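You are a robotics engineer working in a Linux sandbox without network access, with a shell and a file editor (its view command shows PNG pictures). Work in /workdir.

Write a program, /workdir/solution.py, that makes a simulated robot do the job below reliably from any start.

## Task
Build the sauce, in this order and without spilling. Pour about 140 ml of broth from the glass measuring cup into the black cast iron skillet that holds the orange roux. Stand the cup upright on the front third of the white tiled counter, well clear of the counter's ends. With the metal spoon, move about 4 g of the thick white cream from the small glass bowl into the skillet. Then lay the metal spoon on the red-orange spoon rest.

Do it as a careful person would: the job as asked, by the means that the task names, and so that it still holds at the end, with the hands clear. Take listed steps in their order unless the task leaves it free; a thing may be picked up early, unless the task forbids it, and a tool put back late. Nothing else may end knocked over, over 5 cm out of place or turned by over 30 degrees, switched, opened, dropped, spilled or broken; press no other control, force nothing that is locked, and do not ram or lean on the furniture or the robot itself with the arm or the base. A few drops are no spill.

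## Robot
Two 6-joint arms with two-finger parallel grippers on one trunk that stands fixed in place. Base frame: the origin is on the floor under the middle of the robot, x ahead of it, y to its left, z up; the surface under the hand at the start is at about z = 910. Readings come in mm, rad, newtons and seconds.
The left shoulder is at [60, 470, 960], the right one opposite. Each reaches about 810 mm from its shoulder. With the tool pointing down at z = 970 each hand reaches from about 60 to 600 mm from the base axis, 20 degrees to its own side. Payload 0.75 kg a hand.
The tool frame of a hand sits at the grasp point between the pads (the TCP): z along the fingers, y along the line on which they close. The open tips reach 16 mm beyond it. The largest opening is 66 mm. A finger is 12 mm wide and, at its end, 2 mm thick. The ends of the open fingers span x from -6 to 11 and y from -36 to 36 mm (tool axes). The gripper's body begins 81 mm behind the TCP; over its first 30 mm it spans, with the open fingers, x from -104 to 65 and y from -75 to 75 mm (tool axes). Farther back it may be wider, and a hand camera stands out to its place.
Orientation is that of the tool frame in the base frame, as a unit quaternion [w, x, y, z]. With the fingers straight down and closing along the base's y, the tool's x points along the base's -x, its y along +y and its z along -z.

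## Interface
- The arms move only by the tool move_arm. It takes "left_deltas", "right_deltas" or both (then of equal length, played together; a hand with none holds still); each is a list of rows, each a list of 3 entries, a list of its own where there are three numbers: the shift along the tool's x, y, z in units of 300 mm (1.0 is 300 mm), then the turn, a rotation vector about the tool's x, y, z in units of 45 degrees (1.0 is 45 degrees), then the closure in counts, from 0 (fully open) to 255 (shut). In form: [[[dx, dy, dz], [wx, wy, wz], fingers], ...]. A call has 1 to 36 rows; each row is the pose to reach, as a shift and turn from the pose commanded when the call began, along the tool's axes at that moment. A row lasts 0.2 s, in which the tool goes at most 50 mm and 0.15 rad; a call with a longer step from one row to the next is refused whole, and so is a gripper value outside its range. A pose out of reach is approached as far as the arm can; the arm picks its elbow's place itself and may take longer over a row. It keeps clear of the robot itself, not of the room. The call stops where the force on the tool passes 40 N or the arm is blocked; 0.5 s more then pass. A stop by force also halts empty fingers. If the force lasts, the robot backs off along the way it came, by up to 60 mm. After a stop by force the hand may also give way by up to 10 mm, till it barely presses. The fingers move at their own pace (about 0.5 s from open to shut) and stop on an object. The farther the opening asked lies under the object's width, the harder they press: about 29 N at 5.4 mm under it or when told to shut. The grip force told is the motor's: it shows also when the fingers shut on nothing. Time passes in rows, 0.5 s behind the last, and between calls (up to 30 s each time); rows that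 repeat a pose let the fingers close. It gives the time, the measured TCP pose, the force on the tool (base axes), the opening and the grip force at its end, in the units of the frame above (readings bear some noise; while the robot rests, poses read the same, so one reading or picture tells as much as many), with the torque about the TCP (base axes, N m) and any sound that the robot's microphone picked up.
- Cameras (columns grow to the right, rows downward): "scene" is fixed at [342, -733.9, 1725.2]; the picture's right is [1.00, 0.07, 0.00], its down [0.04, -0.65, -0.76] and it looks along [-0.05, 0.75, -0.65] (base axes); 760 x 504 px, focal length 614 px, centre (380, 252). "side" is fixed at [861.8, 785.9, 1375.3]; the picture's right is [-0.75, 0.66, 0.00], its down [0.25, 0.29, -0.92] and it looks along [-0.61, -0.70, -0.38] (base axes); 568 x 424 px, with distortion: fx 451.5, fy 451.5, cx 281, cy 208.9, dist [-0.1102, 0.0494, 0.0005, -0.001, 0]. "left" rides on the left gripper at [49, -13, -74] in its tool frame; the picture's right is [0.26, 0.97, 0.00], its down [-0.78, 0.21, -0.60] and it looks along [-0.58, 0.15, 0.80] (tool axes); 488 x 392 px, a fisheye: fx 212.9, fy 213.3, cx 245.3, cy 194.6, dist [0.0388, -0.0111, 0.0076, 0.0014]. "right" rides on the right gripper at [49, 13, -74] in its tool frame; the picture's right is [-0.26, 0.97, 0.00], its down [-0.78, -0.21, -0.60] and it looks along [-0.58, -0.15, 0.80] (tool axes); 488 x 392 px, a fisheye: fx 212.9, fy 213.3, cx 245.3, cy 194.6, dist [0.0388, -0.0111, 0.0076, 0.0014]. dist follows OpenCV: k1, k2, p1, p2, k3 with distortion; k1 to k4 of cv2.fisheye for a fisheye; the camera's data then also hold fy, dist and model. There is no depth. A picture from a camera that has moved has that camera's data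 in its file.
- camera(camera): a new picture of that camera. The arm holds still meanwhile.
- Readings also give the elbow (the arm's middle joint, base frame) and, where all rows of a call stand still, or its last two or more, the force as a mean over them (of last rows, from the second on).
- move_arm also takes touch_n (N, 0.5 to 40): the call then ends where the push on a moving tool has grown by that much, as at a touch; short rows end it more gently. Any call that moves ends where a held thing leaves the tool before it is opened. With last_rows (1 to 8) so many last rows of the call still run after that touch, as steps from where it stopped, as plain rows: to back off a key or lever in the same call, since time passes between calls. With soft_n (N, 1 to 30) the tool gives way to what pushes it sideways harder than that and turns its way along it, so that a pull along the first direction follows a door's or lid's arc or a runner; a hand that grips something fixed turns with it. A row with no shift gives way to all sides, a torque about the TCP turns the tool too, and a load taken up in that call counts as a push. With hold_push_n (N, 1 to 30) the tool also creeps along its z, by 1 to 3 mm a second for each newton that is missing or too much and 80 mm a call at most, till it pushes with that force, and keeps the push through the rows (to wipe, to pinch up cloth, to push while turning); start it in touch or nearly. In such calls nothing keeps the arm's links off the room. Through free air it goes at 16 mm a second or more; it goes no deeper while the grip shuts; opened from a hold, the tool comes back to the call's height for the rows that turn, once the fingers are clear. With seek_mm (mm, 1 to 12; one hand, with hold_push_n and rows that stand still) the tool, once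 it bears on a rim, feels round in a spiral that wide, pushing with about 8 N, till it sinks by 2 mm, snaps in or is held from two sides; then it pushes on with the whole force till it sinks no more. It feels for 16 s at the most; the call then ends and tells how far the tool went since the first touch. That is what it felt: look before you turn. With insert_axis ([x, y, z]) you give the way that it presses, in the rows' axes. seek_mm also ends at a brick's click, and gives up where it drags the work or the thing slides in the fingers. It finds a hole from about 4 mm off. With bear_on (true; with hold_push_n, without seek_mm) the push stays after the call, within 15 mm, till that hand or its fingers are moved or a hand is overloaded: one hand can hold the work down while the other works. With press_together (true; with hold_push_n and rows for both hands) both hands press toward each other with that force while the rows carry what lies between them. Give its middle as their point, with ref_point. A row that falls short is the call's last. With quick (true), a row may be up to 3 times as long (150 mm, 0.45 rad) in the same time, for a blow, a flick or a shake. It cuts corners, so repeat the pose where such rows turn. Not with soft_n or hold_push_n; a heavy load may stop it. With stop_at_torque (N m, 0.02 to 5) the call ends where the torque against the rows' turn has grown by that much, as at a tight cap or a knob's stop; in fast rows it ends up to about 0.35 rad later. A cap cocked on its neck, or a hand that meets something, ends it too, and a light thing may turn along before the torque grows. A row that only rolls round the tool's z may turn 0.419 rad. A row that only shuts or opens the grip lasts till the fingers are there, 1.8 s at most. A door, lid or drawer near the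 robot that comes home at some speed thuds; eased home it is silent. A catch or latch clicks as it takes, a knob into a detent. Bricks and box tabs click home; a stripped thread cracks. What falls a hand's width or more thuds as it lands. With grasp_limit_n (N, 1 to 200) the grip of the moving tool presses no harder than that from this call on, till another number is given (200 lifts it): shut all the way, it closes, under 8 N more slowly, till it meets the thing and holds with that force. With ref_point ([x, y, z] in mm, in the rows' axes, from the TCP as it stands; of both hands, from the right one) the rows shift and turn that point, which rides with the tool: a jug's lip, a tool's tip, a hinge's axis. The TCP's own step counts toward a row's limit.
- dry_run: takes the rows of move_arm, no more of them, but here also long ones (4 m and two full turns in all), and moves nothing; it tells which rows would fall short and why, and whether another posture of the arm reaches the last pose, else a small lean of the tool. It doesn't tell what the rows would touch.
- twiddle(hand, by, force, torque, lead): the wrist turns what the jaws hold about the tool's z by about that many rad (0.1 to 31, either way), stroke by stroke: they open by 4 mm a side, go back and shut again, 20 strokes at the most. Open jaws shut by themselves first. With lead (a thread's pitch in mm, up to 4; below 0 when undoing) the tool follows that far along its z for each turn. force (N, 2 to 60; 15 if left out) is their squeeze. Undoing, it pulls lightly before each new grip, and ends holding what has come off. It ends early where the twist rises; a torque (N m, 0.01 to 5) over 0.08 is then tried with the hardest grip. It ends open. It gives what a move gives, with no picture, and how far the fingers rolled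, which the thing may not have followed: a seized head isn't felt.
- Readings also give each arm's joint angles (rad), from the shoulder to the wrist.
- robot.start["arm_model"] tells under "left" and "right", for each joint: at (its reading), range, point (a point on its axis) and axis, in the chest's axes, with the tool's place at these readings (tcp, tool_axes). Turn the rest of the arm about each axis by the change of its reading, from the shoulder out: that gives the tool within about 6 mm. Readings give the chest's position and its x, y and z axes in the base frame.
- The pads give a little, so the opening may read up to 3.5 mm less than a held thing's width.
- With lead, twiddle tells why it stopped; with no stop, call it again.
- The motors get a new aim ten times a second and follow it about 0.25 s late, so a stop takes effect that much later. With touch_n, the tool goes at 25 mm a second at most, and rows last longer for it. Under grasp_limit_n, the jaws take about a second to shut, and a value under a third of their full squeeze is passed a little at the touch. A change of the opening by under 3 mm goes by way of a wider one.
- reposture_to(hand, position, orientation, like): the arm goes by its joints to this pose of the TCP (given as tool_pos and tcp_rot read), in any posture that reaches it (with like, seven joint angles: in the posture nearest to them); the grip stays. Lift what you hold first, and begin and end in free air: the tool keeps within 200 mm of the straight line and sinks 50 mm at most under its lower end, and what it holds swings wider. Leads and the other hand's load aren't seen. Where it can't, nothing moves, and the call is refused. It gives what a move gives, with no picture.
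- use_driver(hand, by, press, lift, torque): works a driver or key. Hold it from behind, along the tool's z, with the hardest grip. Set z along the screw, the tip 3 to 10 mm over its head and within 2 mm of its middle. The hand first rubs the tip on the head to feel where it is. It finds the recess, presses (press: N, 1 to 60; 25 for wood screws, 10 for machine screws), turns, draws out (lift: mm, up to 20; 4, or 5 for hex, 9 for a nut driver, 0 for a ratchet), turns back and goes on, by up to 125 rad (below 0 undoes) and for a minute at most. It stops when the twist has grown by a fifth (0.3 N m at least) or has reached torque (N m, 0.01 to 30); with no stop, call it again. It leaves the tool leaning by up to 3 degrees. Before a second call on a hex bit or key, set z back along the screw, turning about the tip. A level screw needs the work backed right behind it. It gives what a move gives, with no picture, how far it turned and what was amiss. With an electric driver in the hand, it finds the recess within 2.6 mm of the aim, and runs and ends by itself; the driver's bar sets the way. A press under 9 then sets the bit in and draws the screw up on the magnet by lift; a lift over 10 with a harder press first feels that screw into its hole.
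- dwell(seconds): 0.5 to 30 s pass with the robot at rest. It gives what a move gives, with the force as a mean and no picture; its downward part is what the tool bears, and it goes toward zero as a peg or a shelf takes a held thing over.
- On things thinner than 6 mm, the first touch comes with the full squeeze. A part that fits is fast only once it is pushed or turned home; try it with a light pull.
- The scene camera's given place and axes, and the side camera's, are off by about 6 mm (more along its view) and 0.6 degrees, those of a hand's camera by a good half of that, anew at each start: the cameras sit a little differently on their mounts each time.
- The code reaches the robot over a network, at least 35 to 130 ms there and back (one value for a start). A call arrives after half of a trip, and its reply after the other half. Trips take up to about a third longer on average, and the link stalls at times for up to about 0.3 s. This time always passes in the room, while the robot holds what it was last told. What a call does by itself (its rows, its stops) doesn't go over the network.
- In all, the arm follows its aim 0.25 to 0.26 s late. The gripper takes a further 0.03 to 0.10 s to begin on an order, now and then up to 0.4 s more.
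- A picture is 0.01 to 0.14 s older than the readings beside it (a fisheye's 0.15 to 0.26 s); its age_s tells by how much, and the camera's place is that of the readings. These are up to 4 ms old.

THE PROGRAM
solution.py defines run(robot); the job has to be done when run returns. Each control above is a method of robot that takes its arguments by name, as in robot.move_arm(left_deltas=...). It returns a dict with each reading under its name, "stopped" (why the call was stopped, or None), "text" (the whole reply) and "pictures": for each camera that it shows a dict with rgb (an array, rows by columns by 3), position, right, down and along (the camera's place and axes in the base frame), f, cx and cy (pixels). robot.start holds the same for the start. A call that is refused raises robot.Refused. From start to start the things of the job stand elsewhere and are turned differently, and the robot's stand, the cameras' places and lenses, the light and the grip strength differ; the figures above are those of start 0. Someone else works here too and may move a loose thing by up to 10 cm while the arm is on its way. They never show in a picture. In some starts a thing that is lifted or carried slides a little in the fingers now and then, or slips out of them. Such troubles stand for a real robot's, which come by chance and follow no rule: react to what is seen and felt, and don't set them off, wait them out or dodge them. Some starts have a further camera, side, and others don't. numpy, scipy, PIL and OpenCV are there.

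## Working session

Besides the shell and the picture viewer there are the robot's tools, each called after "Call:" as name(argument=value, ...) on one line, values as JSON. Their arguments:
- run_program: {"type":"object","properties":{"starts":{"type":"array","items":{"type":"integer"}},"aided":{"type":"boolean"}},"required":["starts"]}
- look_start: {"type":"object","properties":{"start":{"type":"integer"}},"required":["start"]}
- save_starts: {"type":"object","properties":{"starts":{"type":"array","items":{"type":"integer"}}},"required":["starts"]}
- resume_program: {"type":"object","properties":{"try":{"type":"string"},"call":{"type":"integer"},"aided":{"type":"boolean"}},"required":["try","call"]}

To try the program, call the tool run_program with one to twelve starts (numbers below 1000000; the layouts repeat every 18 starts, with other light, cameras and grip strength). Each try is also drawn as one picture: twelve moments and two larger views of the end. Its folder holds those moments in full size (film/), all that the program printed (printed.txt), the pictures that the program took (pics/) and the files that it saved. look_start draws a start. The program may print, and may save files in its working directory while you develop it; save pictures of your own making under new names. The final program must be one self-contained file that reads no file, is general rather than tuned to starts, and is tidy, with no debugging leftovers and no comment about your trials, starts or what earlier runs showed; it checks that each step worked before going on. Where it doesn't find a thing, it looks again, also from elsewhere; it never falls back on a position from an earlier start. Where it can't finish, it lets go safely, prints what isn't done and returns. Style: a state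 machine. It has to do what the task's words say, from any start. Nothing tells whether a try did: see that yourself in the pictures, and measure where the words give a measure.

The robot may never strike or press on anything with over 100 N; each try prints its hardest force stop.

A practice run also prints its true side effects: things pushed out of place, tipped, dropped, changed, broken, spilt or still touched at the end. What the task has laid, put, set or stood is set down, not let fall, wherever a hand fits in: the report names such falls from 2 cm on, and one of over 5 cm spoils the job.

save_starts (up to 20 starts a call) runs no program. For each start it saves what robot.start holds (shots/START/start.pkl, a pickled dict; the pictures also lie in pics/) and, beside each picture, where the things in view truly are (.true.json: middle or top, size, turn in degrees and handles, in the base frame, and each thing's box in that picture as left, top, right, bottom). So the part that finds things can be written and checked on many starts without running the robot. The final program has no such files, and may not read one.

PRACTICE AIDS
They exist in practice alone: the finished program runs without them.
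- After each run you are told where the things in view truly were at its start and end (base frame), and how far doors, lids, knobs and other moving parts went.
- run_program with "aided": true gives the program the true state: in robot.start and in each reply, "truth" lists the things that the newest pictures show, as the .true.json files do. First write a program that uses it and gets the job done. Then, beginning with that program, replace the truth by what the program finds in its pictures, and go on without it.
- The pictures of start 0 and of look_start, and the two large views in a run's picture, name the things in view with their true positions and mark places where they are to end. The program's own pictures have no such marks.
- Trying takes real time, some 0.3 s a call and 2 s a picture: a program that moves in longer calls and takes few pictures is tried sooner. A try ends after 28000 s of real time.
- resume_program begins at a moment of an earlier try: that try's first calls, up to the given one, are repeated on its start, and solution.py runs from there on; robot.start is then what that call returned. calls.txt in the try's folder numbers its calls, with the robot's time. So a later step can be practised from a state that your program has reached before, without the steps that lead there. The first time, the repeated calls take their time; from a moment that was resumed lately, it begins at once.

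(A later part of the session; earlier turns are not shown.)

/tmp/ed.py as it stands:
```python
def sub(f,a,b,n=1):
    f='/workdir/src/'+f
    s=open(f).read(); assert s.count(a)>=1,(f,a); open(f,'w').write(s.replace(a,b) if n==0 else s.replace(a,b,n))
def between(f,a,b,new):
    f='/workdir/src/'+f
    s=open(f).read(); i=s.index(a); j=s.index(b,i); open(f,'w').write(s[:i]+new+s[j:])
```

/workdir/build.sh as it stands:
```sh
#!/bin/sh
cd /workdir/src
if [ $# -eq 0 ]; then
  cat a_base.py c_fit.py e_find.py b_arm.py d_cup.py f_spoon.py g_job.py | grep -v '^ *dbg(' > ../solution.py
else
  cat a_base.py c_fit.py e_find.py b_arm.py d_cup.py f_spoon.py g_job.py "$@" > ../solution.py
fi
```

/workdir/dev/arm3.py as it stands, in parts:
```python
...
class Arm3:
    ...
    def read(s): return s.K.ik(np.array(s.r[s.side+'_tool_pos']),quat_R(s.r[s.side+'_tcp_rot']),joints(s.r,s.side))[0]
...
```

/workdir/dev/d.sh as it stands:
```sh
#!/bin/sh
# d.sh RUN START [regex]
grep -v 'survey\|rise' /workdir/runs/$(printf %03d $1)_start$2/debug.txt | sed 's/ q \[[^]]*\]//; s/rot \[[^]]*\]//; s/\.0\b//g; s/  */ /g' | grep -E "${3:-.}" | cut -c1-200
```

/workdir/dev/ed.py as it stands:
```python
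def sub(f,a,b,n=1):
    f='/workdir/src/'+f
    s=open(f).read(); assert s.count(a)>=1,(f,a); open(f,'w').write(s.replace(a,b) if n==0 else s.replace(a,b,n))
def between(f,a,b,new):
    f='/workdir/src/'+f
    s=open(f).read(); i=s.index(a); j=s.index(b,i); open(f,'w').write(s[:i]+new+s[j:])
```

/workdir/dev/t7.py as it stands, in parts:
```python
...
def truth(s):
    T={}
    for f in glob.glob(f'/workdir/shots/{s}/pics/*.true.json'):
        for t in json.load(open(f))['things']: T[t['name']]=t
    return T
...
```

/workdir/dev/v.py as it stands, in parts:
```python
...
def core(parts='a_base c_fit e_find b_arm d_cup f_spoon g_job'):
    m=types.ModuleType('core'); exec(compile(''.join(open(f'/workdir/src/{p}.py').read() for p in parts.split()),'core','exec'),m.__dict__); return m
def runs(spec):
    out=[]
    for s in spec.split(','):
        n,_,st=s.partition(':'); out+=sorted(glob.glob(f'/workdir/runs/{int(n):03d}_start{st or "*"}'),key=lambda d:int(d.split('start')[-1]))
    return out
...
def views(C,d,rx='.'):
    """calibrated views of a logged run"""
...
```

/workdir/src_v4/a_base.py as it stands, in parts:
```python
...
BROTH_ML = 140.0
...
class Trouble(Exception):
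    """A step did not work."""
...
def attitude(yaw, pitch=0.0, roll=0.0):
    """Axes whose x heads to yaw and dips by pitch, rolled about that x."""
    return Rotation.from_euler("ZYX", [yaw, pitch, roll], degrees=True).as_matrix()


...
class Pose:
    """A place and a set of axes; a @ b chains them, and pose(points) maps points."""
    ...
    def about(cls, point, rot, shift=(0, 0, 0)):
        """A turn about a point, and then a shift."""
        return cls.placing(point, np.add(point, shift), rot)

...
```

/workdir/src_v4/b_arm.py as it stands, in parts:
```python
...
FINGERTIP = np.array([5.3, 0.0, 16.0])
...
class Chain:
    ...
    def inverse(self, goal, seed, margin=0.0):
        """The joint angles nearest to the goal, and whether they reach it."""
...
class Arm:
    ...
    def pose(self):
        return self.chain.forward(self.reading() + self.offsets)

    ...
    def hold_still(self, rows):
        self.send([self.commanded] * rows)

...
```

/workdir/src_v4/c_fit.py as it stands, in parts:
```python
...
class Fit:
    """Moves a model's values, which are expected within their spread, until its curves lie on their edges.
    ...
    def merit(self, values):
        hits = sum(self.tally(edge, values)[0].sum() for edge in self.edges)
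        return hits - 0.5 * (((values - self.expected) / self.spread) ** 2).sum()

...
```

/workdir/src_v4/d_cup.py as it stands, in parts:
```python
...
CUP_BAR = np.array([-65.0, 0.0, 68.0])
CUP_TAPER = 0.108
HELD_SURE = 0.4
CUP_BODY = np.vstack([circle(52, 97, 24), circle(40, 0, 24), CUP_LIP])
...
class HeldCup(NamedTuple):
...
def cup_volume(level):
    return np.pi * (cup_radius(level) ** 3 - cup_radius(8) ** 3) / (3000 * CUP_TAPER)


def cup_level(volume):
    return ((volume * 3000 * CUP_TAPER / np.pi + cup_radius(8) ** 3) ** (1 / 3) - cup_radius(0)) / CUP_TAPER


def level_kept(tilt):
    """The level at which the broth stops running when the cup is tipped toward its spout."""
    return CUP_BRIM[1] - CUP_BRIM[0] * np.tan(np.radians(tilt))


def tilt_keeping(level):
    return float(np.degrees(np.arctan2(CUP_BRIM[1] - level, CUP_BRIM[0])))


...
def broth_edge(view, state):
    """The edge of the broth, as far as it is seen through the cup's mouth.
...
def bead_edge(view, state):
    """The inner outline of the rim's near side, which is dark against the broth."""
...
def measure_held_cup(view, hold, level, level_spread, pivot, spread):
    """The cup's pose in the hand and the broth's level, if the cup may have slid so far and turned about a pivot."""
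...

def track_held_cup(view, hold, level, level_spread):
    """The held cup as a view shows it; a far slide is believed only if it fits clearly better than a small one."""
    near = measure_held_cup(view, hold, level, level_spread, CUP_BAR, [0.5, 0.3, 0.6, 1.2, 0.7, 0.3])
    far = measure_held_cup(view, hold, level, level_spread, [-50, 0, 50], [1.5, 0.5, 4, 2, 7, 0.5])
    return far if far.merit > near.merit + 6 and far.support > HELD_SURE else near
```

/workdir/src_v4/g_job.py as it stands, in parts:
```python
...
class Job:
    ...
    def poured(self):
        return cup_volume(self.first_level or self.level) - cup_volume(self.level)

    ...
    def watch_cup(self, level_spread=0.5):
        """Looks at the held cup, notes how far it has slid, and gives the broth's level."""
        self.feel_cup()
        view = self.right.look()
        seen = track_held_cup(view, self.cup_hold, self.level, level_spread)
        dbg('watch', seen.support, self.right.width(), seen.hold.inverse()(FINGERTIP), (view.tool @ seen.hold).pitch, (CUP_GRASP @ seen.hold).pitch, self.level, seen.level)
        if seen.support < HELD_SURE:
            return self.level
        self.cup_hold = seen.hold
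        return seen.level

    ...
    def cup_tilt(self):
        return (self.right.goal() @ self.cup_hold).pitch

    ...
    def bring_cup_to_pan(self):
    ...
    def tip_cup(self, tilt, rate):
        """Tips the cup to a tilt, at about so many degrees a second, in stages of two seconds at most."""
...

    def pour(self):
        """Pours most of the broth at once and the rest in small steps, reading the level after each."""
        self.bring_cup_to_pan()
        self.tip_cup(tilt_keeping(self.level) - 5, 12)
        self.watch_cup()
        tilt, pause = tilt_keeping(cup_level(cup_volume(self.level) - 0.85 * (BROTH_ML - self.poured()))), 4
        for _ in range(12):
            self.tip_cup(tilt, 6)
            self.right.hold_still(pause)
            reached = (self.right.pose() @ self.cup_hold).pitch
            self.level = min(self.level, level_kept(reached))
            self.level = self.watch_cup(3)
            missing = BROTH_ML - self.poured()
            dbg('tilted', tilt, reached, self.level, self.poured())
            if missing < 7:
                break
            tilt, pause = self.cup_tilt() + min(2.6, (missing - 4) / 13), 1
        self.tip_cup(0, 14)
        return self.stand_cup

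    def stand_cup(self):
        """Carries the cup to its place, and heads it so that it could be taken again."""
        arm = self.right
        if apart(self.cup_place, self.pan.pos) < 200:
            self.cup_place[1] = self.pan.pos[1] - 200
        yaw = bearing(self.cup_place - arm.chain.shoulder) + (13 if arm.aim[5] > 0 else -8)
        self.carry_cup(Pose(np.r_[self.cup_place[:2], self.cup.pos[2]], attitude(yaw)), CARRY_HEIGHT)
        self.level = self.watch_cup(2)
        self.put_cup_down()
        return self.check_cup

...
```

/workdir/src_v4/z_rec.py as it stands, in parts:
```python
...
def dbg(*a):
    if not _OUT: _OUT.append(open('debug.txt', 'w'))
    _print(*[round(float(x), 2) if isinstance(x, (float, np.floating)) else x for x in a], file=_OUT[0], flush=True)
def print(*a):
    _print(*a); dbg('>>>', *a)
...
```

```bash
cd /workdir/dev; cat > t63.py <<'E'
from v import *
import time
C=core()
for d in runs(sys.argv[1]):
    for v in views(C,d,'r:.*watch_cup'):
        j=v.e['job']; hold=C.Pose(*j['cup_hold']); level=j['level']; tilt=(v.tool@hold).pitch
        ls=3 if tilt>38 else 2 if 'stand_cup' in v.e['tag'] else .5
        a=C.measure_held_cup(v,hold,level,ls,C.CUP_BAR,[0.5,0.3,0.6,1.2,0.7,0.3])
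        pivot=hold.inverse()(C.FINGERTIP)-[30,0,0]; out=[]
        for s in (4,12,20,28):
            slid=hold@C.Pose.about(pivot,C.attitude(0,s))
            out.append(C.measure_held_cup(v,slid,min(level,C.level_kept((v.tool@slid).pitch)),ls,pivot,[1,.5,1.5,2,4,.5]))
        true=v.truth['measuring cup']['tilt'] if 'measuring cup' in v.truth else None
        print(v.e['run'][4:],v.name[-16:].ljust(16),'true',true,'w',v.e['width'],f'prior {tilt:.1f} L{level:.1f}',*[f"| {(v.tool@h.hold).pitch:5.1f} L{h.level:.1f} s{h.support:.2f} m{h.merit:.0f}" for h in(a,*out)],flush=True)
E
time python t63.py 46
```

```text
start3 ke_cup.watch_cup true 0 w 4.8 prior -0.3 L73.7 |   0.2 L73.5 s0.56 m43 |   0.7 L73.6 s0.57 m43 |   0.9 L73.7 s0.54 m38 |   9.8 L73.7 s0.00 m10 |  27.7 L72.3 s0.00 m0
start3 1 pour.watch_cup true 30 w 4.8 prior 21.1 L73.7 |  21.4 L73.8 s0.10 m9 |  27.3 L73.7 s0.13 m35 |  26.4 L67.1 s0.67 m41 |  41.6 L56.4 s0.00 m25 |  43.9 L43.5 s0.00 m25
start3 2 pour.watch_cup true 41 w 4.8 prior 44.6 L51.1 |  44.4 L57.1 s0.57 m46 |  44.4 L48.1 s0.39 m44 |  45.1 L26.6 s0.00 m39 |  64.7 L0.1 s0.26 m31 |  69.7 L-50.7 s0.00 m29
start3 3 pour.watch_cup true 44 w 4.8 prior 47.3 L46.6 |  47.1 L52.7 s0.78 m50 |  47.5 L42.2 s0.27 m42 |  48.1 L19.6 s0.18 m39 |  68.1 L-13.0 s0.22 m30 |  81.0 L-78.9 s0.00 m30
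start3 4 pour.watch_cup true 46 w 4.8 prior 49.4 L42.8 |  49.4 L48.5 s0.76 m49 |  49.9 L38.2 s0.23 m41 |  50.3 L12.0 s0.00 m38 |  62.7 L-26.1 s0.00 m26 |  83.3 L-110.0 s0.00 m31
start3 5 pour.watch_cup true 47 w 4.8 prior 50.1 L41.5 |  50.0 L45.8 s0.70 m48 |  50.5 L34.2 s0.23 m42 |  51.0 L9.7 s0.00 m38 |  63.4 L-30.5 s0.00 m25 |  84.3 L-121.5 s0.00 m30
start3 nd_cup.watch_cup true 6 w 5.1 prior 0.1 L45.8 |   0.7 L43.0 s0.51 m40 |   6.2 L47.2 s0.86 m58 |   6.8 L47.9 s0.88 m59 |  14.1 L45.8 s0.00 m32 |  25.4 L45.8 s0.00 m36
start5 ke_cup.watch_cup true 0 w 4.6 prior -0.6 L73.6 |  -0.3 L73.4 s0.27 m22 |  -1.1 L73.5 s0.14 m27 |   2.7 L73.6 s0.39 m22 |  10.3 L73.6 s0.00 m10 |  31.7 L72.7 s0.00 m6
start5 1 pour.watch_cup true 39 w 5.1 prior 21.4 L73.6 |  21.3 L73.5 s0.04 m2 |  33.4 L73.6 s0.04 m27 |  33.8 L66.2 s0.00 m30 |  37.6 L56.0 s0.14 m36 |  56.3 L42.9 s0.00 m40
start5 2 pour.watch_cup true 68 w 4.8 prior 44.4 L51.4 |  44.5 L51.4 s0.00 m3 |  59.3 L44.6 s0.00 m20 |  63.2 L27.1 s0.05 m28 |  64.4 L0.6 s0.28 m32 |  72.4 L-48.0 s0.54 m28
start5 3 pour.watch_cup true 67 w 4.8 prior 46.5 L48.1 |  46.3 L48.2 s0.03 m4 |  55.1 L40.8 s0.00 m16 |  62.1 L21.6 s0.00 m25 |  63.4 L-10.7 s0.53 m35 |  74.7 L-68.4 s0.65 m39
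start5 4 pour.watch_cup true 66 w 4.8 prior 47.8 L45.7 |  47.6 L45.7 s0.00 m5 |  57.3 L38.0 s0.00 m20 |  64.1 L17.4 s0.00 m34 |  66.2 L-17.8 s0.80 m39 |  75.9 L-85.2 s0.46 m36
start5 nd_cup.watch_cup true 8 w 4.6 prior -0.6 L45.7 |  -0.6 L45.6 s0.04 m2 |   7.0 L45.7 s0.27 m31 |   7.7 L46.4 s0.27 m33 |  10.8 L45.7 s0.16 m24 |  26.8 L45.7 s0.07 m25
start12 ke_cup.watch_cup true 0 w 4.6 prior -0.2 L73.6 |   0.1 L73.5 s0.60 m47 |   0.4 L73.6 s0.61 m47 |   0.6 L73.7 s0.61 m44 |   9.5 L73.6 s0.00 m10 |  27.8 L72.3 s0.00 m0
start12 1 pour.watch_cup true 32 w 5.0 prior 21.2 L73.6 |  21.2 L73.6 s0.13 m8 |  30.7 L73.5 s0.44 m41 |  29.6 L66.4 s0.74 m46 |  31.4 L56.2 s0.22 m37 |  49.6 L43.2 s0.00 m28
start12 2 pour.watch_cup true 42 w 5.0 prior 45.1 L50.4 |  45.0 L56.3 s0.77 m53 |  45.5 L46.7 s0.28 m46 |  46.1 L22.8 s0.17 m41 |  66.0 L-1.3 s0.24 m34 |  65.8 L-54.4 s0.00 m31
start12 3 pour.watch_cup true 45 w 5.0 prior 47.8 L45.8 |  47.9 L49.9 s0.70 m52 |  48.4 L42.0 s0.42 m48 |  49.1 L17.5 s0.00 m43 |  63.2 L-16.1 s0.00 m30 |  68.6 L-85.0 s0.00 m31
start12 4 pour.watch_cup true 46 w 5.0 prior 48.6 L44.3 |  48.6 L48.2 s0.69 m52 |  49.1 L39.2 s0.26 m45 |  50.1 L15.4 s0.20 m43 |  63.8 L-20.9 s0.00 m29 |  74.5 L-96.6 s0.00 m30
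start12 5 pour.watch_cup true 47 w 5.0 prior 49.7 L42.2 |  49.7 L45.5 s0.74 m54 |  50.3 L34.1 s0.22 m46 |  51.5 L13.5 s0.19 m42 |  65.0 L-27.9 s0.00 m28 |  70.0 L-114.7 s0.00 m30
start12 nd_cup.watch_cup true 2 w 5.0 prior 0.9 L45.5 |   0.3 L49.1 s0.68 m52 |  -1.3 L46.5 s0.68 m53 |   4.0 L45.5 s0.00 m34 |  10.6 L45.5 s0.00 m29 |  27.5 L45.5 s0.00 m28
start16 ke_cup.watch_cup true 2 w 4.3 prior -0.2 L73.0 |   0.7 L72.8 s0.61 m52 |   1.0 L73.1 s0.62 m55 |   1.3 L73.2 s0.62 m51 |  11.2 L73.1 s0.11 m5 |  21.9 L72.3 s0.00 m0
start16 1 pour.watch_cup true 23 w 4.3 prior 21.9 L73.0 |  22.3 L72.9 s0.74 m58 |  22.8 L72.9 s0.74 m57 |  22.4 L65.6 s0.16 m34 |  36.0 L55.2 s0.00 m5 |  49.4 L41.9 s0.00 m3
start16 2 pour.watch_cup true 78 w 5.8 prior 44.8 L51.1 |  44.8 L51.7 s0.02 m1 |  58.6 L44.0 s0.00 m15 |  66.0 L26.3 s0.00 m35 |  67.6 L-0.7 s0.24 m41 |  69.8 L-51.0 s0.41 m43
start16 3 pour.watch_cup true 81 w 5.8 prior 47.3 L46.7 |  47.2 L46.6 s0.01 m1 |  61.0 L39.1 s0.00 m16 |  68.3 L19.1 s0.00 m31 |  70.3 L-13.0 s0.28 m38 |  72.5 L-78.1 s0.23 m38
start16 4 pour.watch_cup true 81 w 5.8 prior 47.6 L46.0 |  47.6 L46.0 s0.00 m1 |  61.5 L38.4 s0.00 m16 |  68.6 L17.9 s0.00 m32 |  70.7 L-14.9 s0.28 m38 |  72.2 L-83.3 s0.00 m38
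start20 ke_cup.watch_cup true 1 w 4.4 prior 0.0 L73.4 |   0.6 L73.3 s0.63 m54 |   0.9 L73.5 s0.63 m54 |   1.2 L73.6 s0.64 m51 |  10.4 L73.7 s0.14 m6 |  28.0 L72.0 s0.00 m0
start20 1 pour.watch_cup true 23 w 4.4 prior 21.5 L73.4 |  21.8 L73.5 s0.80 m63 |  22.1 L73.5 s0.84 m65 |  22.0 L66.0 s0.41 m40 |  42.7 L55.7 s0.00 m8 |  44.1 L42.6 s0.00 m7
start20 2 pour.watch_cup true 46 w 4.4 prior 45.0 L50.6 |  45.2 L52.1 s0.80 m57 |  45.3 L51.0 s0.83 m54 |  45.9 L25.8 s0.00 m28 |  61.9 L-2.0 s0.00 m5 |  72.3 L-53.6 s0.00 m4
start20 3 pour.watch_cup true 48 w 4.4 prior 47.4 L46.5 |  47.5 L47.4 s0.82 m61 |  47.6 L46.2 s0.84 m59 |  47.8 L18.8 s0.00 m32 |  64.2 L-13.9 s0.00 m6 |  74.7 L-79.8 s0.00 m3
start20 4 pour.watch_cup true 48 w 4.4 prior 48.0 L45.3 |  48.0 L44.7 s0.80 m59 |  48.3 L43.8 s0.81 m55 |  48.5 L16.7 s0.00 m31 |  65.0 L-17.6 s0.00 m6 |  75.5 L-88.6 s0.00 m3
start20 nd_cup.watch_cup true 0 w 4.2 prior -0.1 L44.7 |  -0.2 L46.8 s0.82 m85 |  -0.4 L45.9 s0.83 m87 |  -0.0 L47.1 s0.84 m83 |   9.5 L44.8 s0.09 m5 |  27.5 L44.7 s0.00 m4
start204 ke_cup.watch_cup true 1 w 4.4 prior -0.0 L73.6 |   0.4 L73.5 s0.63 m55 |   1.0 L73.6 s0.64 m56 |   1.1 L73.6 s0.64 m52 |  10.7 L73.7 s0.12 m5 |  28.0 L72.1 s0.00 m0
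start204 1 pour.watch_cup true 26 w 4.6 prior 21.1 L73.6 |  21.6 L73.3 s0.22 m17 |  26.7 L73.2 s0.64 m47 |  23.2 L66.9 s0.64 m44 |  28.7 L56.3 s0.15 m24 |  42.4 L43.3 s0.00 m12
start204 2 pour.watch_cup true 42 w 4.6 prior 44.7 L51.0 |  44.6 L57.2 s0.76 m53 |  45.2 L47.1 s0.30 m43 |  45.8 L26.1 s0.05 m37 |  56.4 L-0.9 s0.00 m8 |  76.2 L-51.3 s0.00 m2
start204 3 pour.watch_cup true 45 w 4.6 prior 47.5 L46.3 |  47.4 L51.2 s0.74 m53 |  47.8 L38.7 s0.00 m40 |  48.4 L18.4 s0.00 m36 |  58.7 L-14.6 s0.00 m8 |  81.1 L-81.4 s0.00 m4
start204 4 pour.watch_cup true 47 w 4.6 prior 49.1 L43.3 |  49.2 L47.6 s0.84 m59 |  49.6 L33.3 s0.18 m43 |  50.2 L13.0 s0.00 m39 |  70.2 L-24.2 s0.00 m7 |  81.6 L-105.1 s0.00 m4
start204 5 pour.watch_cup true 47 w 4.6 prior 49.6 L42.5 |  49.6 L45.6 s0.82 m58 |  50.1 L33.0 s0.21 m44 |  50.7 L11.5 s0.00 m39 |  61.8 L-27.1 s0.00 m8 |  77.5 L-112.4 s0.00 m5
start204 nd_cup.watch_cup true 3 w 4.8 prior 0.5 L45.6 |   0.7 L45.2 s0.65 m61 |   3.7 L47.5 s0.83 m72 |   4.4 L48.3 s0.84 m71 |   6.3 L45.6 s0.00 m36 |  27.9 L45.6 s0.00 m12
real	0m21.368s
user	0m41.249s
sys	0m0.334s
```

```bash
cd /workdir/dev; python - <<'E'
from ed import *
between('d_cup.py','def measure_held_cup','def track_held_cup','''def measure_held_cup(view, hold, level, level_spread, pivot, spread):
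    """The cup's pose in the hand and the broth's level, if the cup may have slid so far and turned about a pivot."""
    def held(values):
        return hold @ Pose.about(pivot, attitude(*values[3:6]), values[:3])

    def state(values):
        cup = view.tool @ held(values)
        return cup, min(level, level_kept(cup.pitch)) + values[6], values[7:]

    fit = Fit([broth_edge(view, state), bead_edge(view, state)], np.zeros(9), [*spread, level_spread, 0.015, 0.015])
    return HeldCup(fit.merit(fit.values), np.sqrt(np.prod(fit.support)), held(fit.values), state(fit.values)[1])


''')
E
cat > t63.py <<'E'
from v import *
import time
C=core()
for d in runs(sys.argv[1]):
    for v in views(C,d,'r:.*watch_cup'):
        j=v.e['job']; hold=C.Pose(*j['cup_hold']); level=j['level']; tilt=(v.tool@hold).pitch
        ls=3 if tilt>38 else 2 if 'stand_cup' in v.e['tag'] else .5
        a=C.measure_held_cup(v,hold,level,ls,C.CUP_BAR,[0.5,0.3,0.6,1.2,0.7,0.3])
        true=v.truth['measuring cup']['tilt'] if 'measuring cup' in v.truth else None
        if a.support>.55 and abs(true-tilt)<5: continue
        print(v.e['run'][4:],v.name[-16:].ljust(16),'true',true,'w',v.e['width'],f'prior {tilt:.1f} L{level:.1f} near s{a.support:.2f} m{a.merit:.0f}')
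        for back in (10,20,30):
          pivot=hold.inverse()(C.FINGERTIP)-[back,0,0]; out=[]
          for s in (4,12,20,28):
            slid=hold@C.Pose.about(pivot,C.attitude(0,s))
            out.append(C.measure_held_cup(v,slid,level,max(ls,1.5),pivot,[1,.5,1.5,2,4,.5]))
          print('     ',back,*[f"| {(v.tool@h.hold).pitch:5.1f} L{h.level:.1f} s{h.support:.2f} m{h.merit:.0f}" for h in out],flush=True)
E
time python t63.py 46
```

```text
start3 1 pour.watch_cup true 30 w 4.8 prior 21.1 L73.7 near s0.10 m9
      10 |  29.1 L69.9 s0.78 m49 |  29.3 L70.0 s0.79 m49 |  29.6 L70.2 s0.80 m46 |  49.0 L43.6 s0.00 m8
      20 |  28.9 L70.0 s0.77 m48 |  29.1 L70.0 s0.78 m48 |  29.6 L70.4 s0.70 m40 |  41.3 L56.1 s0.00 m9
      30 |  28.7 L70.0 s0.76 m46 |  28.8 L70.2 s0.76 m46 |  28.5 L72.2 s0.61 m31 |  43.9 L52.2 s0.00 m25
start3 nd_cup.watch_cup true 6 w 5.1 prior 0.1 L45.8 near s0.51 m40
      10 |   6.3 L47.3 s0.85 m58 |   7.0 L48.1 s0.88 m59 |   8.9 L45.8 s0.00 m37 |  23.1 L45.8 s0.00 m8
      20 |   6.3 L47.3 s0.85 m58 |   7.0 L48.1 s0.88 m60 |  10.1 L45.8 s0.00 m33 |  24.1 L45.8 s0.00 m33
      30 |   6.2 L47.2 s0.86 m58 |   6.8 L47.9 s0.88 m59 |  14.1 L45.8 s0.00 m32 |  25.4 L45.8 s0.00 m36
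start5 ke_cup.watch_cup true 0 w 4.6 prior -0.6 L73.6 near s0.27 m22
      10 |   0.2 L72.0 s0.41 m26 |   1.9 L72.9 s0.41 m23 |  20.2 L73.6 s0.00 m5 |  23.6 L73.6 s0.00 m3
      20 |  -0.2 L71.7 s0.38 m26 |   1.3 L73.6 s0.35 m18 |  10.5 L73.9 s0.07 m4 |  21.4 L73.6 s0.00 m1
      30 |  -0.4 L71.5 s0.39 m27 |   2.0 L72.8 s0.41 m23 |  10.5 L73.6 s0.00 m11 |  31.7 L68.1 s0.00 m6
start5 1 pour.watch_cup true 39 w 5.1 prior 21.4 L73.6 near s0.04 m2
      10 |  33.5 L66.1 s0.00 m25 |  38.0 L59.9 s0.56 m37 |  38.5 L59.6 s0.63 m38 |  39.2 L59.0 s0.62 m35
      20 |  33.5 L66.0 s0.00 m27 |  38.1 L59.9 s0.58 m39 |  38.8 L59.2 s0.66 m41 |  44.9 L50.6 s0.00 m32
      30 |  33.4 L66.2 s0.00 m27 |  37.8 L60.0 s0.57 m39 |  38.5 L59.3 s0.68 m41 |  56.3 L27.5 s0.00 m40
start5 2 pour.watch_cup true 68 w 4.8 prior 44.4 L51.4 near s0.00 m3
      10 |  52.9 L35.3 s0.00 m14 |  60.4 L15.6 s0.00 m20 |  63.7 L2.9 s0.32 m23 |  69.3 L-25.9 s0.59 m35
      20 |  53.7 L33.9 s0.08 m16 |  63.9 L2.7 s0.00 m27 |  68.7 L-23.2 s0.63 m40 |  69.8 L-29.2 s0.75 m42
      30 |  59.3 L19.1 s0.00 m19 |  64.4 L-2.5 s0.28 m29 |  66.4 L-12.2 s0.46 m33 |  70.1 L-30.3 s0.64 m33
start5 3 pour.watch_cup true 67 w 4.8 prior 46.5 L48.1 near s0.03 m4
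      10 |  58.8 L20.5 s0.00 m17 |  63.2 L4.4 s0.00 m26 |  66.4 L-8.8 s0.37 m34 |  69.2 L-26.5 s0.78 m39
      20 |  58.8 L20.5 s0.00 m18 |  63.2 L5.6 s0.23 m30 |  68.5 L-22.6 s0.73 m42 |  69.2 L-26.3 s0.78 m43
      30 |  55.9 L28.6 s0.00 m16 |  67.6 L-18.1 s0.57 m30 |  69.1 L-24.9 s0.60 m33 |  69.6 L-28.0 s0.57 m29
start5 4 pour.watch_cup true 66 w 4.8 prior 47.8 L45.7 near s0.00 m5
      10 |  55.0 L30.7 s0.00 m16 |  63.4 L4.8 s0.00 m29 |  68.3 L-22.0 s0.85 m39 |  68.8 L-24.2 s0.76 m37
      20 |  56.2 L27.9 s0.00 m19 |  65.4 L-4.3 s0.42 m36 |  68.4 L-22.1 s0.88 m44 |  68.8 L-23.8 s0.87 m43
      30 |  57.3 L24.7 s0.00 m20 |  67.8 L-18.7 s0.70 m32 |  68.0 L-20.0 s0.81 m41 |  68.3 L-21.5 s0.89 m41
start5 nd_cup.watch_cup true 8 w 4.6 prior -0.6 L45.7 near s0.04 m2
      10 |   7.1 L45.7 s0.27 m32 |   9.1 L44.3 s0.18 m32 |   9.1 L44.7 s0.17 m20 |  26.7 L45.7 s0.00 m9
      20 |   7.2 L45.8 s0.27 m32 |   9.2 L44.5 s0.18 m32 |  12.5 L44.9 s0.18 m29 |  15.6 L45.7 s0.19 m23
      30 |   7.0 L45.7 s0.27 m31 |   7.7 L46.4 s0.27 m33 |  10.8 L45.7 s0.16 m24 |  26.8 L45.7 s0.07 m25
start12 1 pour.watch_cup true 32 w 5.0 prior 21.2 L73.6 near s0.13 m8
      10 |  31.2 L67.8 s0.77 m49 |  31.5 L68.0 s0.76 m49 |  31.8 L68.1 s0.76 m45 |  34.3 L65.6 s0.37 m13
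      20 |  31.1 L68.0 s0.73 m47 |  31.5 L68.9 s0.64 m48 |  30.7 L68.6 s0.73 m41 |  35.6 L62.7 s0.33 m25
      30 |  31.0 L69.1 s0.62 m45 |  31.2 L69.2 s0.63 m45 |  30.5 L69.1 s0.69 m39 |  53.6 L33.8 s0.15 m30
start16 2 pour.watch_cup true 78 w 5.8 prior 44.8 L51.1 near s0.01 m1
      10 |  57.8 L22.8 s0.11 m17 |  58.6 L21.6 s0.11 m20 |  62.2 L8.6 s0.03 m19 |  69.9 L-30.4 s0.19 m27
      20 |  59.4 L17.4 s0.14 m18 |  66.2 L-7.9 s0.11 m32 |  68.4 L-20.8 s0.17 m39 |  71.0 L-39.1 s0.14 m38
      30 |  62.1 L9.0 s0.15 m24 |  66.1 L-7.4 s0.10 m36 |  67.9 L-18.1 s0.22 m42 |  68.8 L-23.1 s0.27 m42
start16 3 pour.watch_cup true 81 w 5.8 prior 47.3 L46.7 near s0.01 m1
      10 |  60.1 L16.2 s0.16 m19 |  61.6 L11.2 s0.09 m22 |  64.4 L-0.3 s0.16 m23 |  71.1 L-37.8 s0.20 m23
      20 |  60.4 L15.8 s0.16 m20 |  67.0 L-12.7 s0.13 m25 |  70.7 L-35.0 s0.21 m35 |  72.8 L-52.5 s0.12 m36
      30 |  61.2 L12.9 s0.08 m17 |  69.1 L-24.9 s0.18 m32 |  70.5 L-33.7 s0.23 m39 |  71.2 L-38.0 s0.24 m39
start16 4 pour.watch_cup true 81 w 5.8 prior 47.6 L46.0 near s0.00 m1
      10 |  60.2 L16.1 s0.00 m18 |  62.0 L9.8 s0.16 m24 |  64.5 L-0.8 s0.16 m23 |  72.1 L-46.4 s0.16 m23
      20 |  61.6 L11.1 s0.15 m20 |  69.8 L-29.1 s0.14 m30 |  70.6 L-34.4 s0.24 m36 |  73.5 L-58.8 s0.20 m37
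      30 |  61.6 L11.3 s0.14 m17 |  69.6 L-28.0 s0.22 m34 |  70.4 L-33.4 s0.21 m39 |  73.4 L-58.9 s0.30 m39
start204 1 pour.watch_cup true 26 w 4.6 prior 21.1 L73.6 near s0.22 m17
      10 |  26.9 L72.1 s0.70 m52 |  27.2 L72.2 s0.69 m51 |  27.4 L72.3 s0.69 m46 |  46.9 L47.4 s0.00 m3
      20 |  26.7 L72.2 s0.69 m52 |  27.0 L72.4 s0.69 m51 |  27.7 L72.4 s0.56 m37 |  49.5 L42.7 s0.00 m6
      30 |  26.6 L72.3 s0.69 m51 |  26.8 L72.4 s0.68 m50 |  28.2 L72.5 s0.52 m35 |  42.6 L54.1 s0.00 m11
real	0m22.025s
user	0m42.658s
sys	0m0.327s
```

```bash
cd /workdir/dev; python - <<'E'
from ed import *
s=open('/workdir/src/d_cup.py').read()
i=s.index('def track_held_cup')
s=s[:i]+'''def track_held_cup(view, hold, level, level_spread):
    """The held cup as a view shows it; a far slide is believed only if it fits clearly better than a small one."""
    near = measure_held_cup(view, hold, level, level_spread, CUP_BAR, [0.5, 0.3, 0.6, 1.2, 0.7, 0.3])
    pivot, spread = hold.inverse()(FINGERTIP) - [18, 0, 0], [1, 0.5, 1.5, 2, 4, 0.5]
    slid = [measure_held_cup(view, hold @ Pose.about(pivot, attitude(0, pitch)), level, max(level_spread, 1.5), pivot,
                             spread) for pitch in ((4,) if near.support > 0.6 else (4, 13, 22))]
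    far = max(slid, key=lambda each: each.merit * (each.support > HELD_SURE))
    return far if far.merit > near.merit + 6 and far.support > HELD_SURE else near
'''
open('/workdir/src/d_cup.py','w').write(s)
sub('g_job.py','''        if seen.support < HELD_SURE:
            return self.level
''','''        if seen.support < 0.12:
            raise Trouble("the cup is not seen where it was held")
        if seen.support < HELD_SURE:
            return self.level
''')
between('g_job.py','    def pour(self):','    def stand_cup','''    def pour(self):
        """Pours most of the broth in large steps and the rest in small ones, reading the level after each."""
        self.bring_cup_to_pan()
        self.tip_cup(tilt_keeping(self.level) - 5, 12)
        self.level = self.watch_cup()
        for step in range(12):
            missing = BROTH_ML - self.poured()
            if missing < 7:
                break
            if missing > 45 and step < 2:
                self.tip_cup(tilt_keeping(cup_level(cup_volume(self.level) - min(missing - 21, 75))), 6)
                self.right.hold_still(4)
            else:
                self.tip_cup(self.cup_tilt() + min(2.6, (missing - 4) / 13), 6)
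                self.right.hold_still(1)
            self.level = min(self.level, level_kept((self.right.pose() @ self.cup_hold).pitch))
            self.level = self.watch_cup(3)
            dbg('tilted', self.cup_tilt(), (self.right.pose() @ self.cup_hold).pitch, self.level, self.poured())
        self.tip_cup(0, 14)
        return self.stand_cup

''')
E
cat > t64.py <<'E'
from v import *
import time
C=core(); S=[]
for d in runs(sys.argv[1]):
    for v in views(C,d,'r:.*watch_cup'):
        if 'let_go' in v.e['tag']: continue
        j=v.e['job']; hold=C.Pose(*j['cup_hold']); level=j['level']; tilt=(v.tool@hold).pitch
        ls=3 if tilt>34 else 2 if 'stand_cup' in v.e['tag'] or 'put_cup' in v.e['tag'] else .5
        t=time.process_time(); h=C.track_held_cup(v,hold,level,ls); t=time.process_time()-t
        true=v.truth['measuring cup']['tilt'] if 'measuring cup' in v.truth else -99
        p=(v.tool@h.hold).pitch; S.append(h.support)
        if h.support<.45 or abs(p-tilt)>1.5 or abs(abs(p)-true)>2.5 and true>-99:
            print(v.e['run'],v.name[-18:].ljust(18),'true',true,'w',v.e['width'],f'prior {tilt:.1f} L{level:.1f} -> {p:.1f} L{h.level:.1f} s{h.support:.2f} t{t:.1f}',flush=True)
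print(len(S),np.percentile(S,[1,5,10,25,50]))
E
time python t64.py 46,44,43,42
```

```text
046_start3 /21 pour.watch_cup true 30 w 4.8 prior 21.1 L73.7 -> 28.9 L69.9 s0.78 t0.9
046_start3 /22 pour.watch_cup true 41 w 4.8 prior 44.6 L51.1 -> 44.4 L57.1 s0.57 t0.9
046_start3 /23 pour.watch_cup true 44 w 4.8 prior 47.3 L46.6 -> 47.2 L52.7 s0.78 t0.4
046_start3 /24 pour.watch_cup true 46 w 4.8 prior 49.4 L42.8 -> 49.4 L48.4 s0.75 t0.4
046_start3 /25 pour.watch_cup true 47 w 4.8 prior 50.1 L41.5 -> 50.0 L45.8 s0.70 t0.4
046_start3 tand_cup.watch_cup true 6 w 5.1 prior 0.1 L45.8 -> 7.1 L48.2 s0.88 t0.8
046_start5 take_cup.watch_cup true 0 w 4.6 prior -0.6 L73.6 -> -0.3 L73.4 s0.27 t0.8
046_start5 /21 pour.watch_cup true 39 w 5.1 prior 21.4 L73.6 -> 38.9 L59.1 s0.63 t0.8
046_start5 /22 pour.watch_cup true 68 w 4.8 prior 44.4 L51.4 -> 69.5 L-27.8 s0.72 t0.9
046_start5 /23 pour.watch_cup true 67 w 4.8 prior 46.5 L48.1 -> 68.7 L-23.6 s0.74 t0.9
046_start5 /24 pour.watch_cup true 66 w 4.8 prior 47.8 L45.7 -> 68.5 L-22.8 s0.82 t0.9
046_start5 tand_cup.watch_cup true 8 w 4.6 prior -0.6 L45.7 -> -0.6 L45.6 s0.04 t0.9
046_start12 /21 pour.watch_cup true 32 w 5.0 prior 21.2 L73.6 -> 31.1 L67.9 s0.75 t0.9
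046_start12 /22 pour.watch_cup true 42 w 5.0 prior 45.1 L50.4 -> 45.0 L56.3 s0.77 t0.5
046_start12 /23 pour.watch_cup true 45 w 5.0 prior 47.8 L45.8 -> 47.8 L49.7 s0.65 t0.5
046_start12 /24 pour.watch_cup true 46 w 5.0 prior 48.6 L44.3 -> 48.6 L48.2 s0.67 t0.5
046_start12 /25 pour.watch_cup true 47 w 5.0 prior 49.7 L42.2 -> 49.6 L45.4 s0.75 t0.4
046_start16 /22 pour.watch_cup true 78 w 5.8 prior 44.8 L51.1 -> 44.7 L51.4 s0.01 t0.8
046_start16 /23 pour.watch_cup true 81 w 5.8 prior 47.3 L46.7 -> 47.2 L46.7 s0.01 t0.8
046_start16 /24 pour.watch_cup true 81 w 5.8 prior 47.6 L46.0 -> 47.6 L46.0 s0.00 t0.8
046_start204 /21 pour.watch_cup true 26 w 4.6 prior 21.1 L73.6 -> 26.8 L72.2 s0.69 t0.8
046_start204 /22 pour.watch_cup true 42 w 4.6 prior 44.7 L51.0 -> 44.6 L57.1 s0.76 t0.4
046_start204 tand_cup.watch_cup true 3 w 4.8 prior 0.5 L45.6 -> 3.7 L47.4 s0.82 t0.4
38 [0.   0.01 0.2  0.63 0.74]
real	0m13.191s
user	0m24.692s
sys	0m0.374s
```

```bash
cd /workdir/dev; ls ../runs | awk -F_ '{print $1}' | uniq -c | tail -18 | tr '\n' ' '; for r in 36 37 38 39 40 41; do grep -l "^watch" ../runs/0${r}_*/debug.txt 2>/dev/null | wc -l; done; time python t64.py 37,38,39,40,41 2>&1 | tail -40; ./d.sh 46 5 'held|watch|before|standing' | head
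```

```text
      1 029       1 030       6 031       1 032       1 033       1 034      12 035       8 036       7 037       7 038      12 039       7 040       8 041       8 042       4 043       7 044       6 045       6 046 8
0
0
12
7
8
039_start21 /20 pour.watch_cup true 22 w 4.5 prior 21.8 L73.0 -> 21.8 L72.9 s0.41 t0.8
039_start22 /20 pour.watch_cup true 27 w 4.6 prior 21.3 L73.5 -> 26.5 L73.1 s0.59 t0.8
039_start25 /20 pour.watch_cup true 26 w 4.4 prior 20.9 L73.7 -> 25.0 L73.2 s0.45 t0.8
039_start27 /20 pour.watch_cup true 27 w 4.8 prior 21.7 L73.2 -> 27.4 L72.3 s0.41 t0.9
039_start30 /20 pour.watch_cup true 24 w 4.4 prior 21.1 L73.1 -> 24.8 L73.3 s0.46 t0.9
040_start10 /20 pour.watch_cup true 24 w 4.8 prior 21.1 L73.8 -> 24.5 L73.2 s0.60 t0.8
040_start10 /21 pour.watch_cup true 44 w 4.8 prior 44.4 L51.4 -> 44.4 L54.2 s0.41 t0.8
040_start14 /20 pour.watch_cup true 26 w 4.6 prior 21.7 L72.6 -> 25.3 L70.5 s0.71 t0.9
040_start14 /21 pour.watch_cup true 43 w 4.6 prior 45.4 L49.8 -> 45.5 L52.4 s0.37 t0.9
040_start14 /22 pour.watch_cup true 45 w 4.6 prior 47.4 L46.4 -> 47.6 L49.3 s0.43 t0.9
040_start21 /20 pour.watch_cup true 28 w 4.8 prior 21.8 L72.9 -> 27.8 L71.9 s0.45 t0.8
040_start21 /21 pour.watch_cup true 51 w 4.8 prior 45.0 L50.6 -> 49.6 L42.4 s0.52 t0.9
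040_start21 cup_down.watch_cup true 5 w 4.8 prior -0.6 L41.9 -> 3.2 L41.1 s0.79 t0.5
040_start22 /21 pour.watch_cup true 45 w 4.6 prior 44.6 L51.2 -> 44.8 L53.0 s0.44 t0.9
040_start30 /20 pour.watch_cup true 22 w 4.4 prior 21.6 L73.1 -> 21.9 L73.0 s0.42 t0.8
040_start30 /21 pour.watch_cup true 50 w 4.4 prior 44.9 L50.6 -> 49.9 L41.9 s0.68 t0.8
040_start30 cup_down.watch_cup true 3 w 4.7 prior -0.4 L42.4 -> 2.5 L42.5 s0.79 t0.8
041_start22 /21 pour.watch_cup true 45 w 4.3 prior 44.7 L50.9 -> 44.7 L53.7 s0.41 t0.8
041_start100 cup_down.watch_cup true 10 w 5.0 prior -0.4 L43.7 -> 9.3 L45.1 s0.88 t0.8
041_start104 /23 pour.watch_cup true 48 w 4.3 prior 50.8 L40.2 -> 50.8 L45.6 s0.62 t0.5
041_start105 /20 pour.watch_cup true 24 w 4.7 prior 21.2 L73.6 -> 24.3 L73.9 s0.45 t0.9
113 [0.41 0.43 0.46 0.53 0.6 ]
standing [ 379.11 -299.77 910.8 ] 44.35 73.57 0
before 0.57 [-0.7 -0.95 2.11] 0
before 0.51 [ 0.14 -0.45 -0.13] 0
held 0.51 [-46.8 0.44 40.73] 73.54
 [pic 18 call 42 right take_cup.watch_cup] ([374, -301, 974], -135, 0, 925)
watch 0.41 4.6 [-44.12 0.43 40.18] 2.36 3.1 73.57 73.37
 [pic 19 call 43 left pour.bring_cup_to_pan.watch_pan] ([346, 224, 919], 4, 0, 910)
 [pic 20 call 45 left pour.bring_cup_to_pan.watch_pan] ([346, 224, 919], 4, 0, 910)
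 [pic 21 call 49 right pour.watch_cup] ([384, -280, 976], -81, 39, 897)
watch 0.04 5.1 [-43.96 0.7 40.3 ] 21.28 3.03 73.57 73.54
real	0m42.979s
user	1m20.172s
sys	0m1.033s
```

```bash
cd /workdir; sed -i 's/^HELD_SURE = 0.4/HELD_SURE = 0.3/' src/d_cup.py; cat runs/045_start201/printed.txt; ls runs/045_start201/pics | grep -c png; ls runs/045_start201/pics | grep png | tail -62 | tr '\n' ' '
```

```text
145 ml of broth are poured, and the cup stands upright.
scoop: the spoon does not take up the right amount of cream
3.9 g of cream are in the skillet.
The sauce is built.
76
028_right.png 031_right.png 035_right.png 036_left.png 039_right.png 041_right.png 043_right.png 047_right.png 049_right.png 053_left.png 056_right.png 061_right.png 064_right.png 068_right.png 074_right.png 084_right.png 089_left.png 092_left.png 095_left.png 101_left.png 107_left.png 110_left.png 114_left.png 118_left.png 120_left.png 124_left.png 126_left.png 130_left.png 134_left.png 136_left.png 140_left.png 142_left.png 145_left.png 148_left.png 151_left.png 153_left.png 157_left.png 160_left.png 163_left.png 166_left.png 171_left.png 183_left.png 185_left.png 188_left.png 190_left.png 192_left.png 194_left.png 198_left.png 200_left.png 203_left.png 208_left.png 214_left.png 217_left.png 220_left.png 222_left.png 226_left.png 229_left.png 231_left.png 235_left.png 237_left.png 239_left.png 246_left.png 
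```

```bash
cd /workdir; sed -n 122,205p runs/045_start201/calls.txt | cut -c1-90 | head -30; python - <<'E'
import glob,cv2,numpy as np
from PIL import Image
fs=sorted(glob.glob('/workdir/runs/045_start201/pics/*_left.png'))
fs=[f for f in fs if 122<=int(f.split('/')[-1][:3])<=230]
ims=[]
for f in fs:
    im=np.array(Image.open(f).convert('RGB'))[30:230,145:345]
    im=np.ascontiguousarray(im); cv2.putText(im,f.split('/')[-1][:3],(3,13),0,.5,(0,255,0)); ims.append(im)
cols=8;W=np.zeros((200*((len(ims)+cols-1)//cols),200*cols,3),np.uint8)
for k,i in enumerate(ims): W[(k//cols)*200:(k//cols)*200+200,(k%cols)*200:(k%cols)*200+200]=i
Image.fromarray(W).save('/workdir/dev/m1.png')
E
```

```text
122 193.2 s camera
123 196.6 s move_arm
124 199.3 s move_arm
125 199.3 s camera
126 202.5 s move_arm
127 202.5 s camera
128 205.8 s move_arm
129 208.6 s move_arm
130 208.6 s camera
131 213.9 s move_arm
132 215.7 s move_arm
133 215.7 s camera
134 218.6 s move_arm
135 218.7 s camera
136 222.0 s move_arm
137 224.8 s move_arm
138 224.8 s camera
139 226.1 s move_arm
140 233.9 s move_arm
141 236.4 s move_arm
142 236.4 s camera
143 237.8 s move_arm
144 243.5 s move_arm
145 244.7 s move_arm
146 247.6 s move_arm
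147 249.4 s move_arm
148 250.7 s move_arm
149 252.5 s move_arm
150 254.0 s move_arm
151 255.2 s move_arm
```

View /workdir/dev/m1.png

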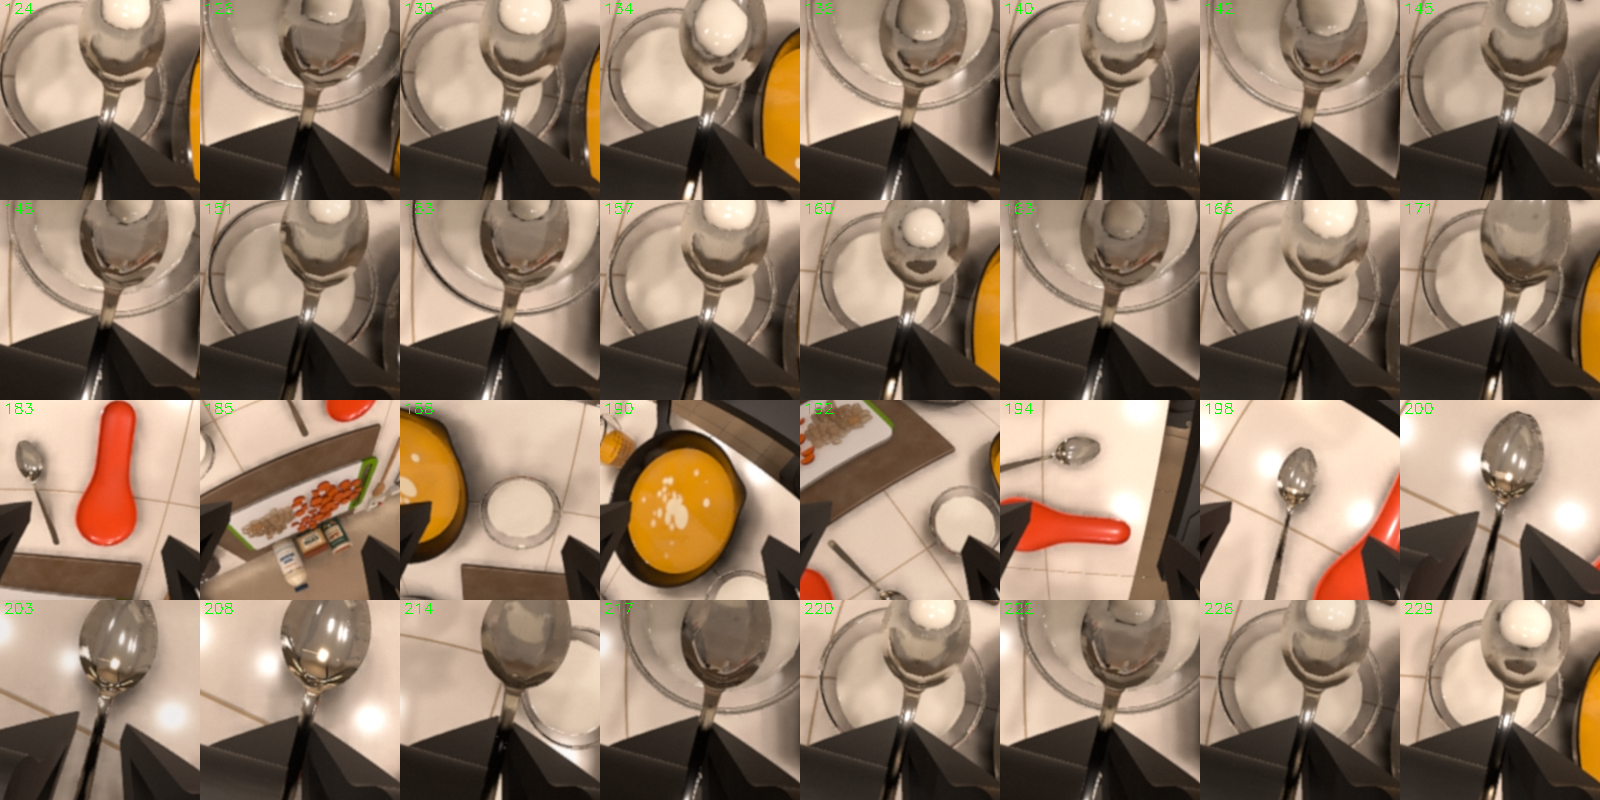

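```bash
cd /workdir; ./build.sh z_rec.py; cd dev; timeout 280 python fake2.py 0 7 2>&1 | tail -12
```

```text
0 None [343. 369.] 171 roll 0  time 165 calls 117 cpu 4 []
7 None [365. 367.] 167 roll 0  time 165 calls 117 cpu 4 []
```

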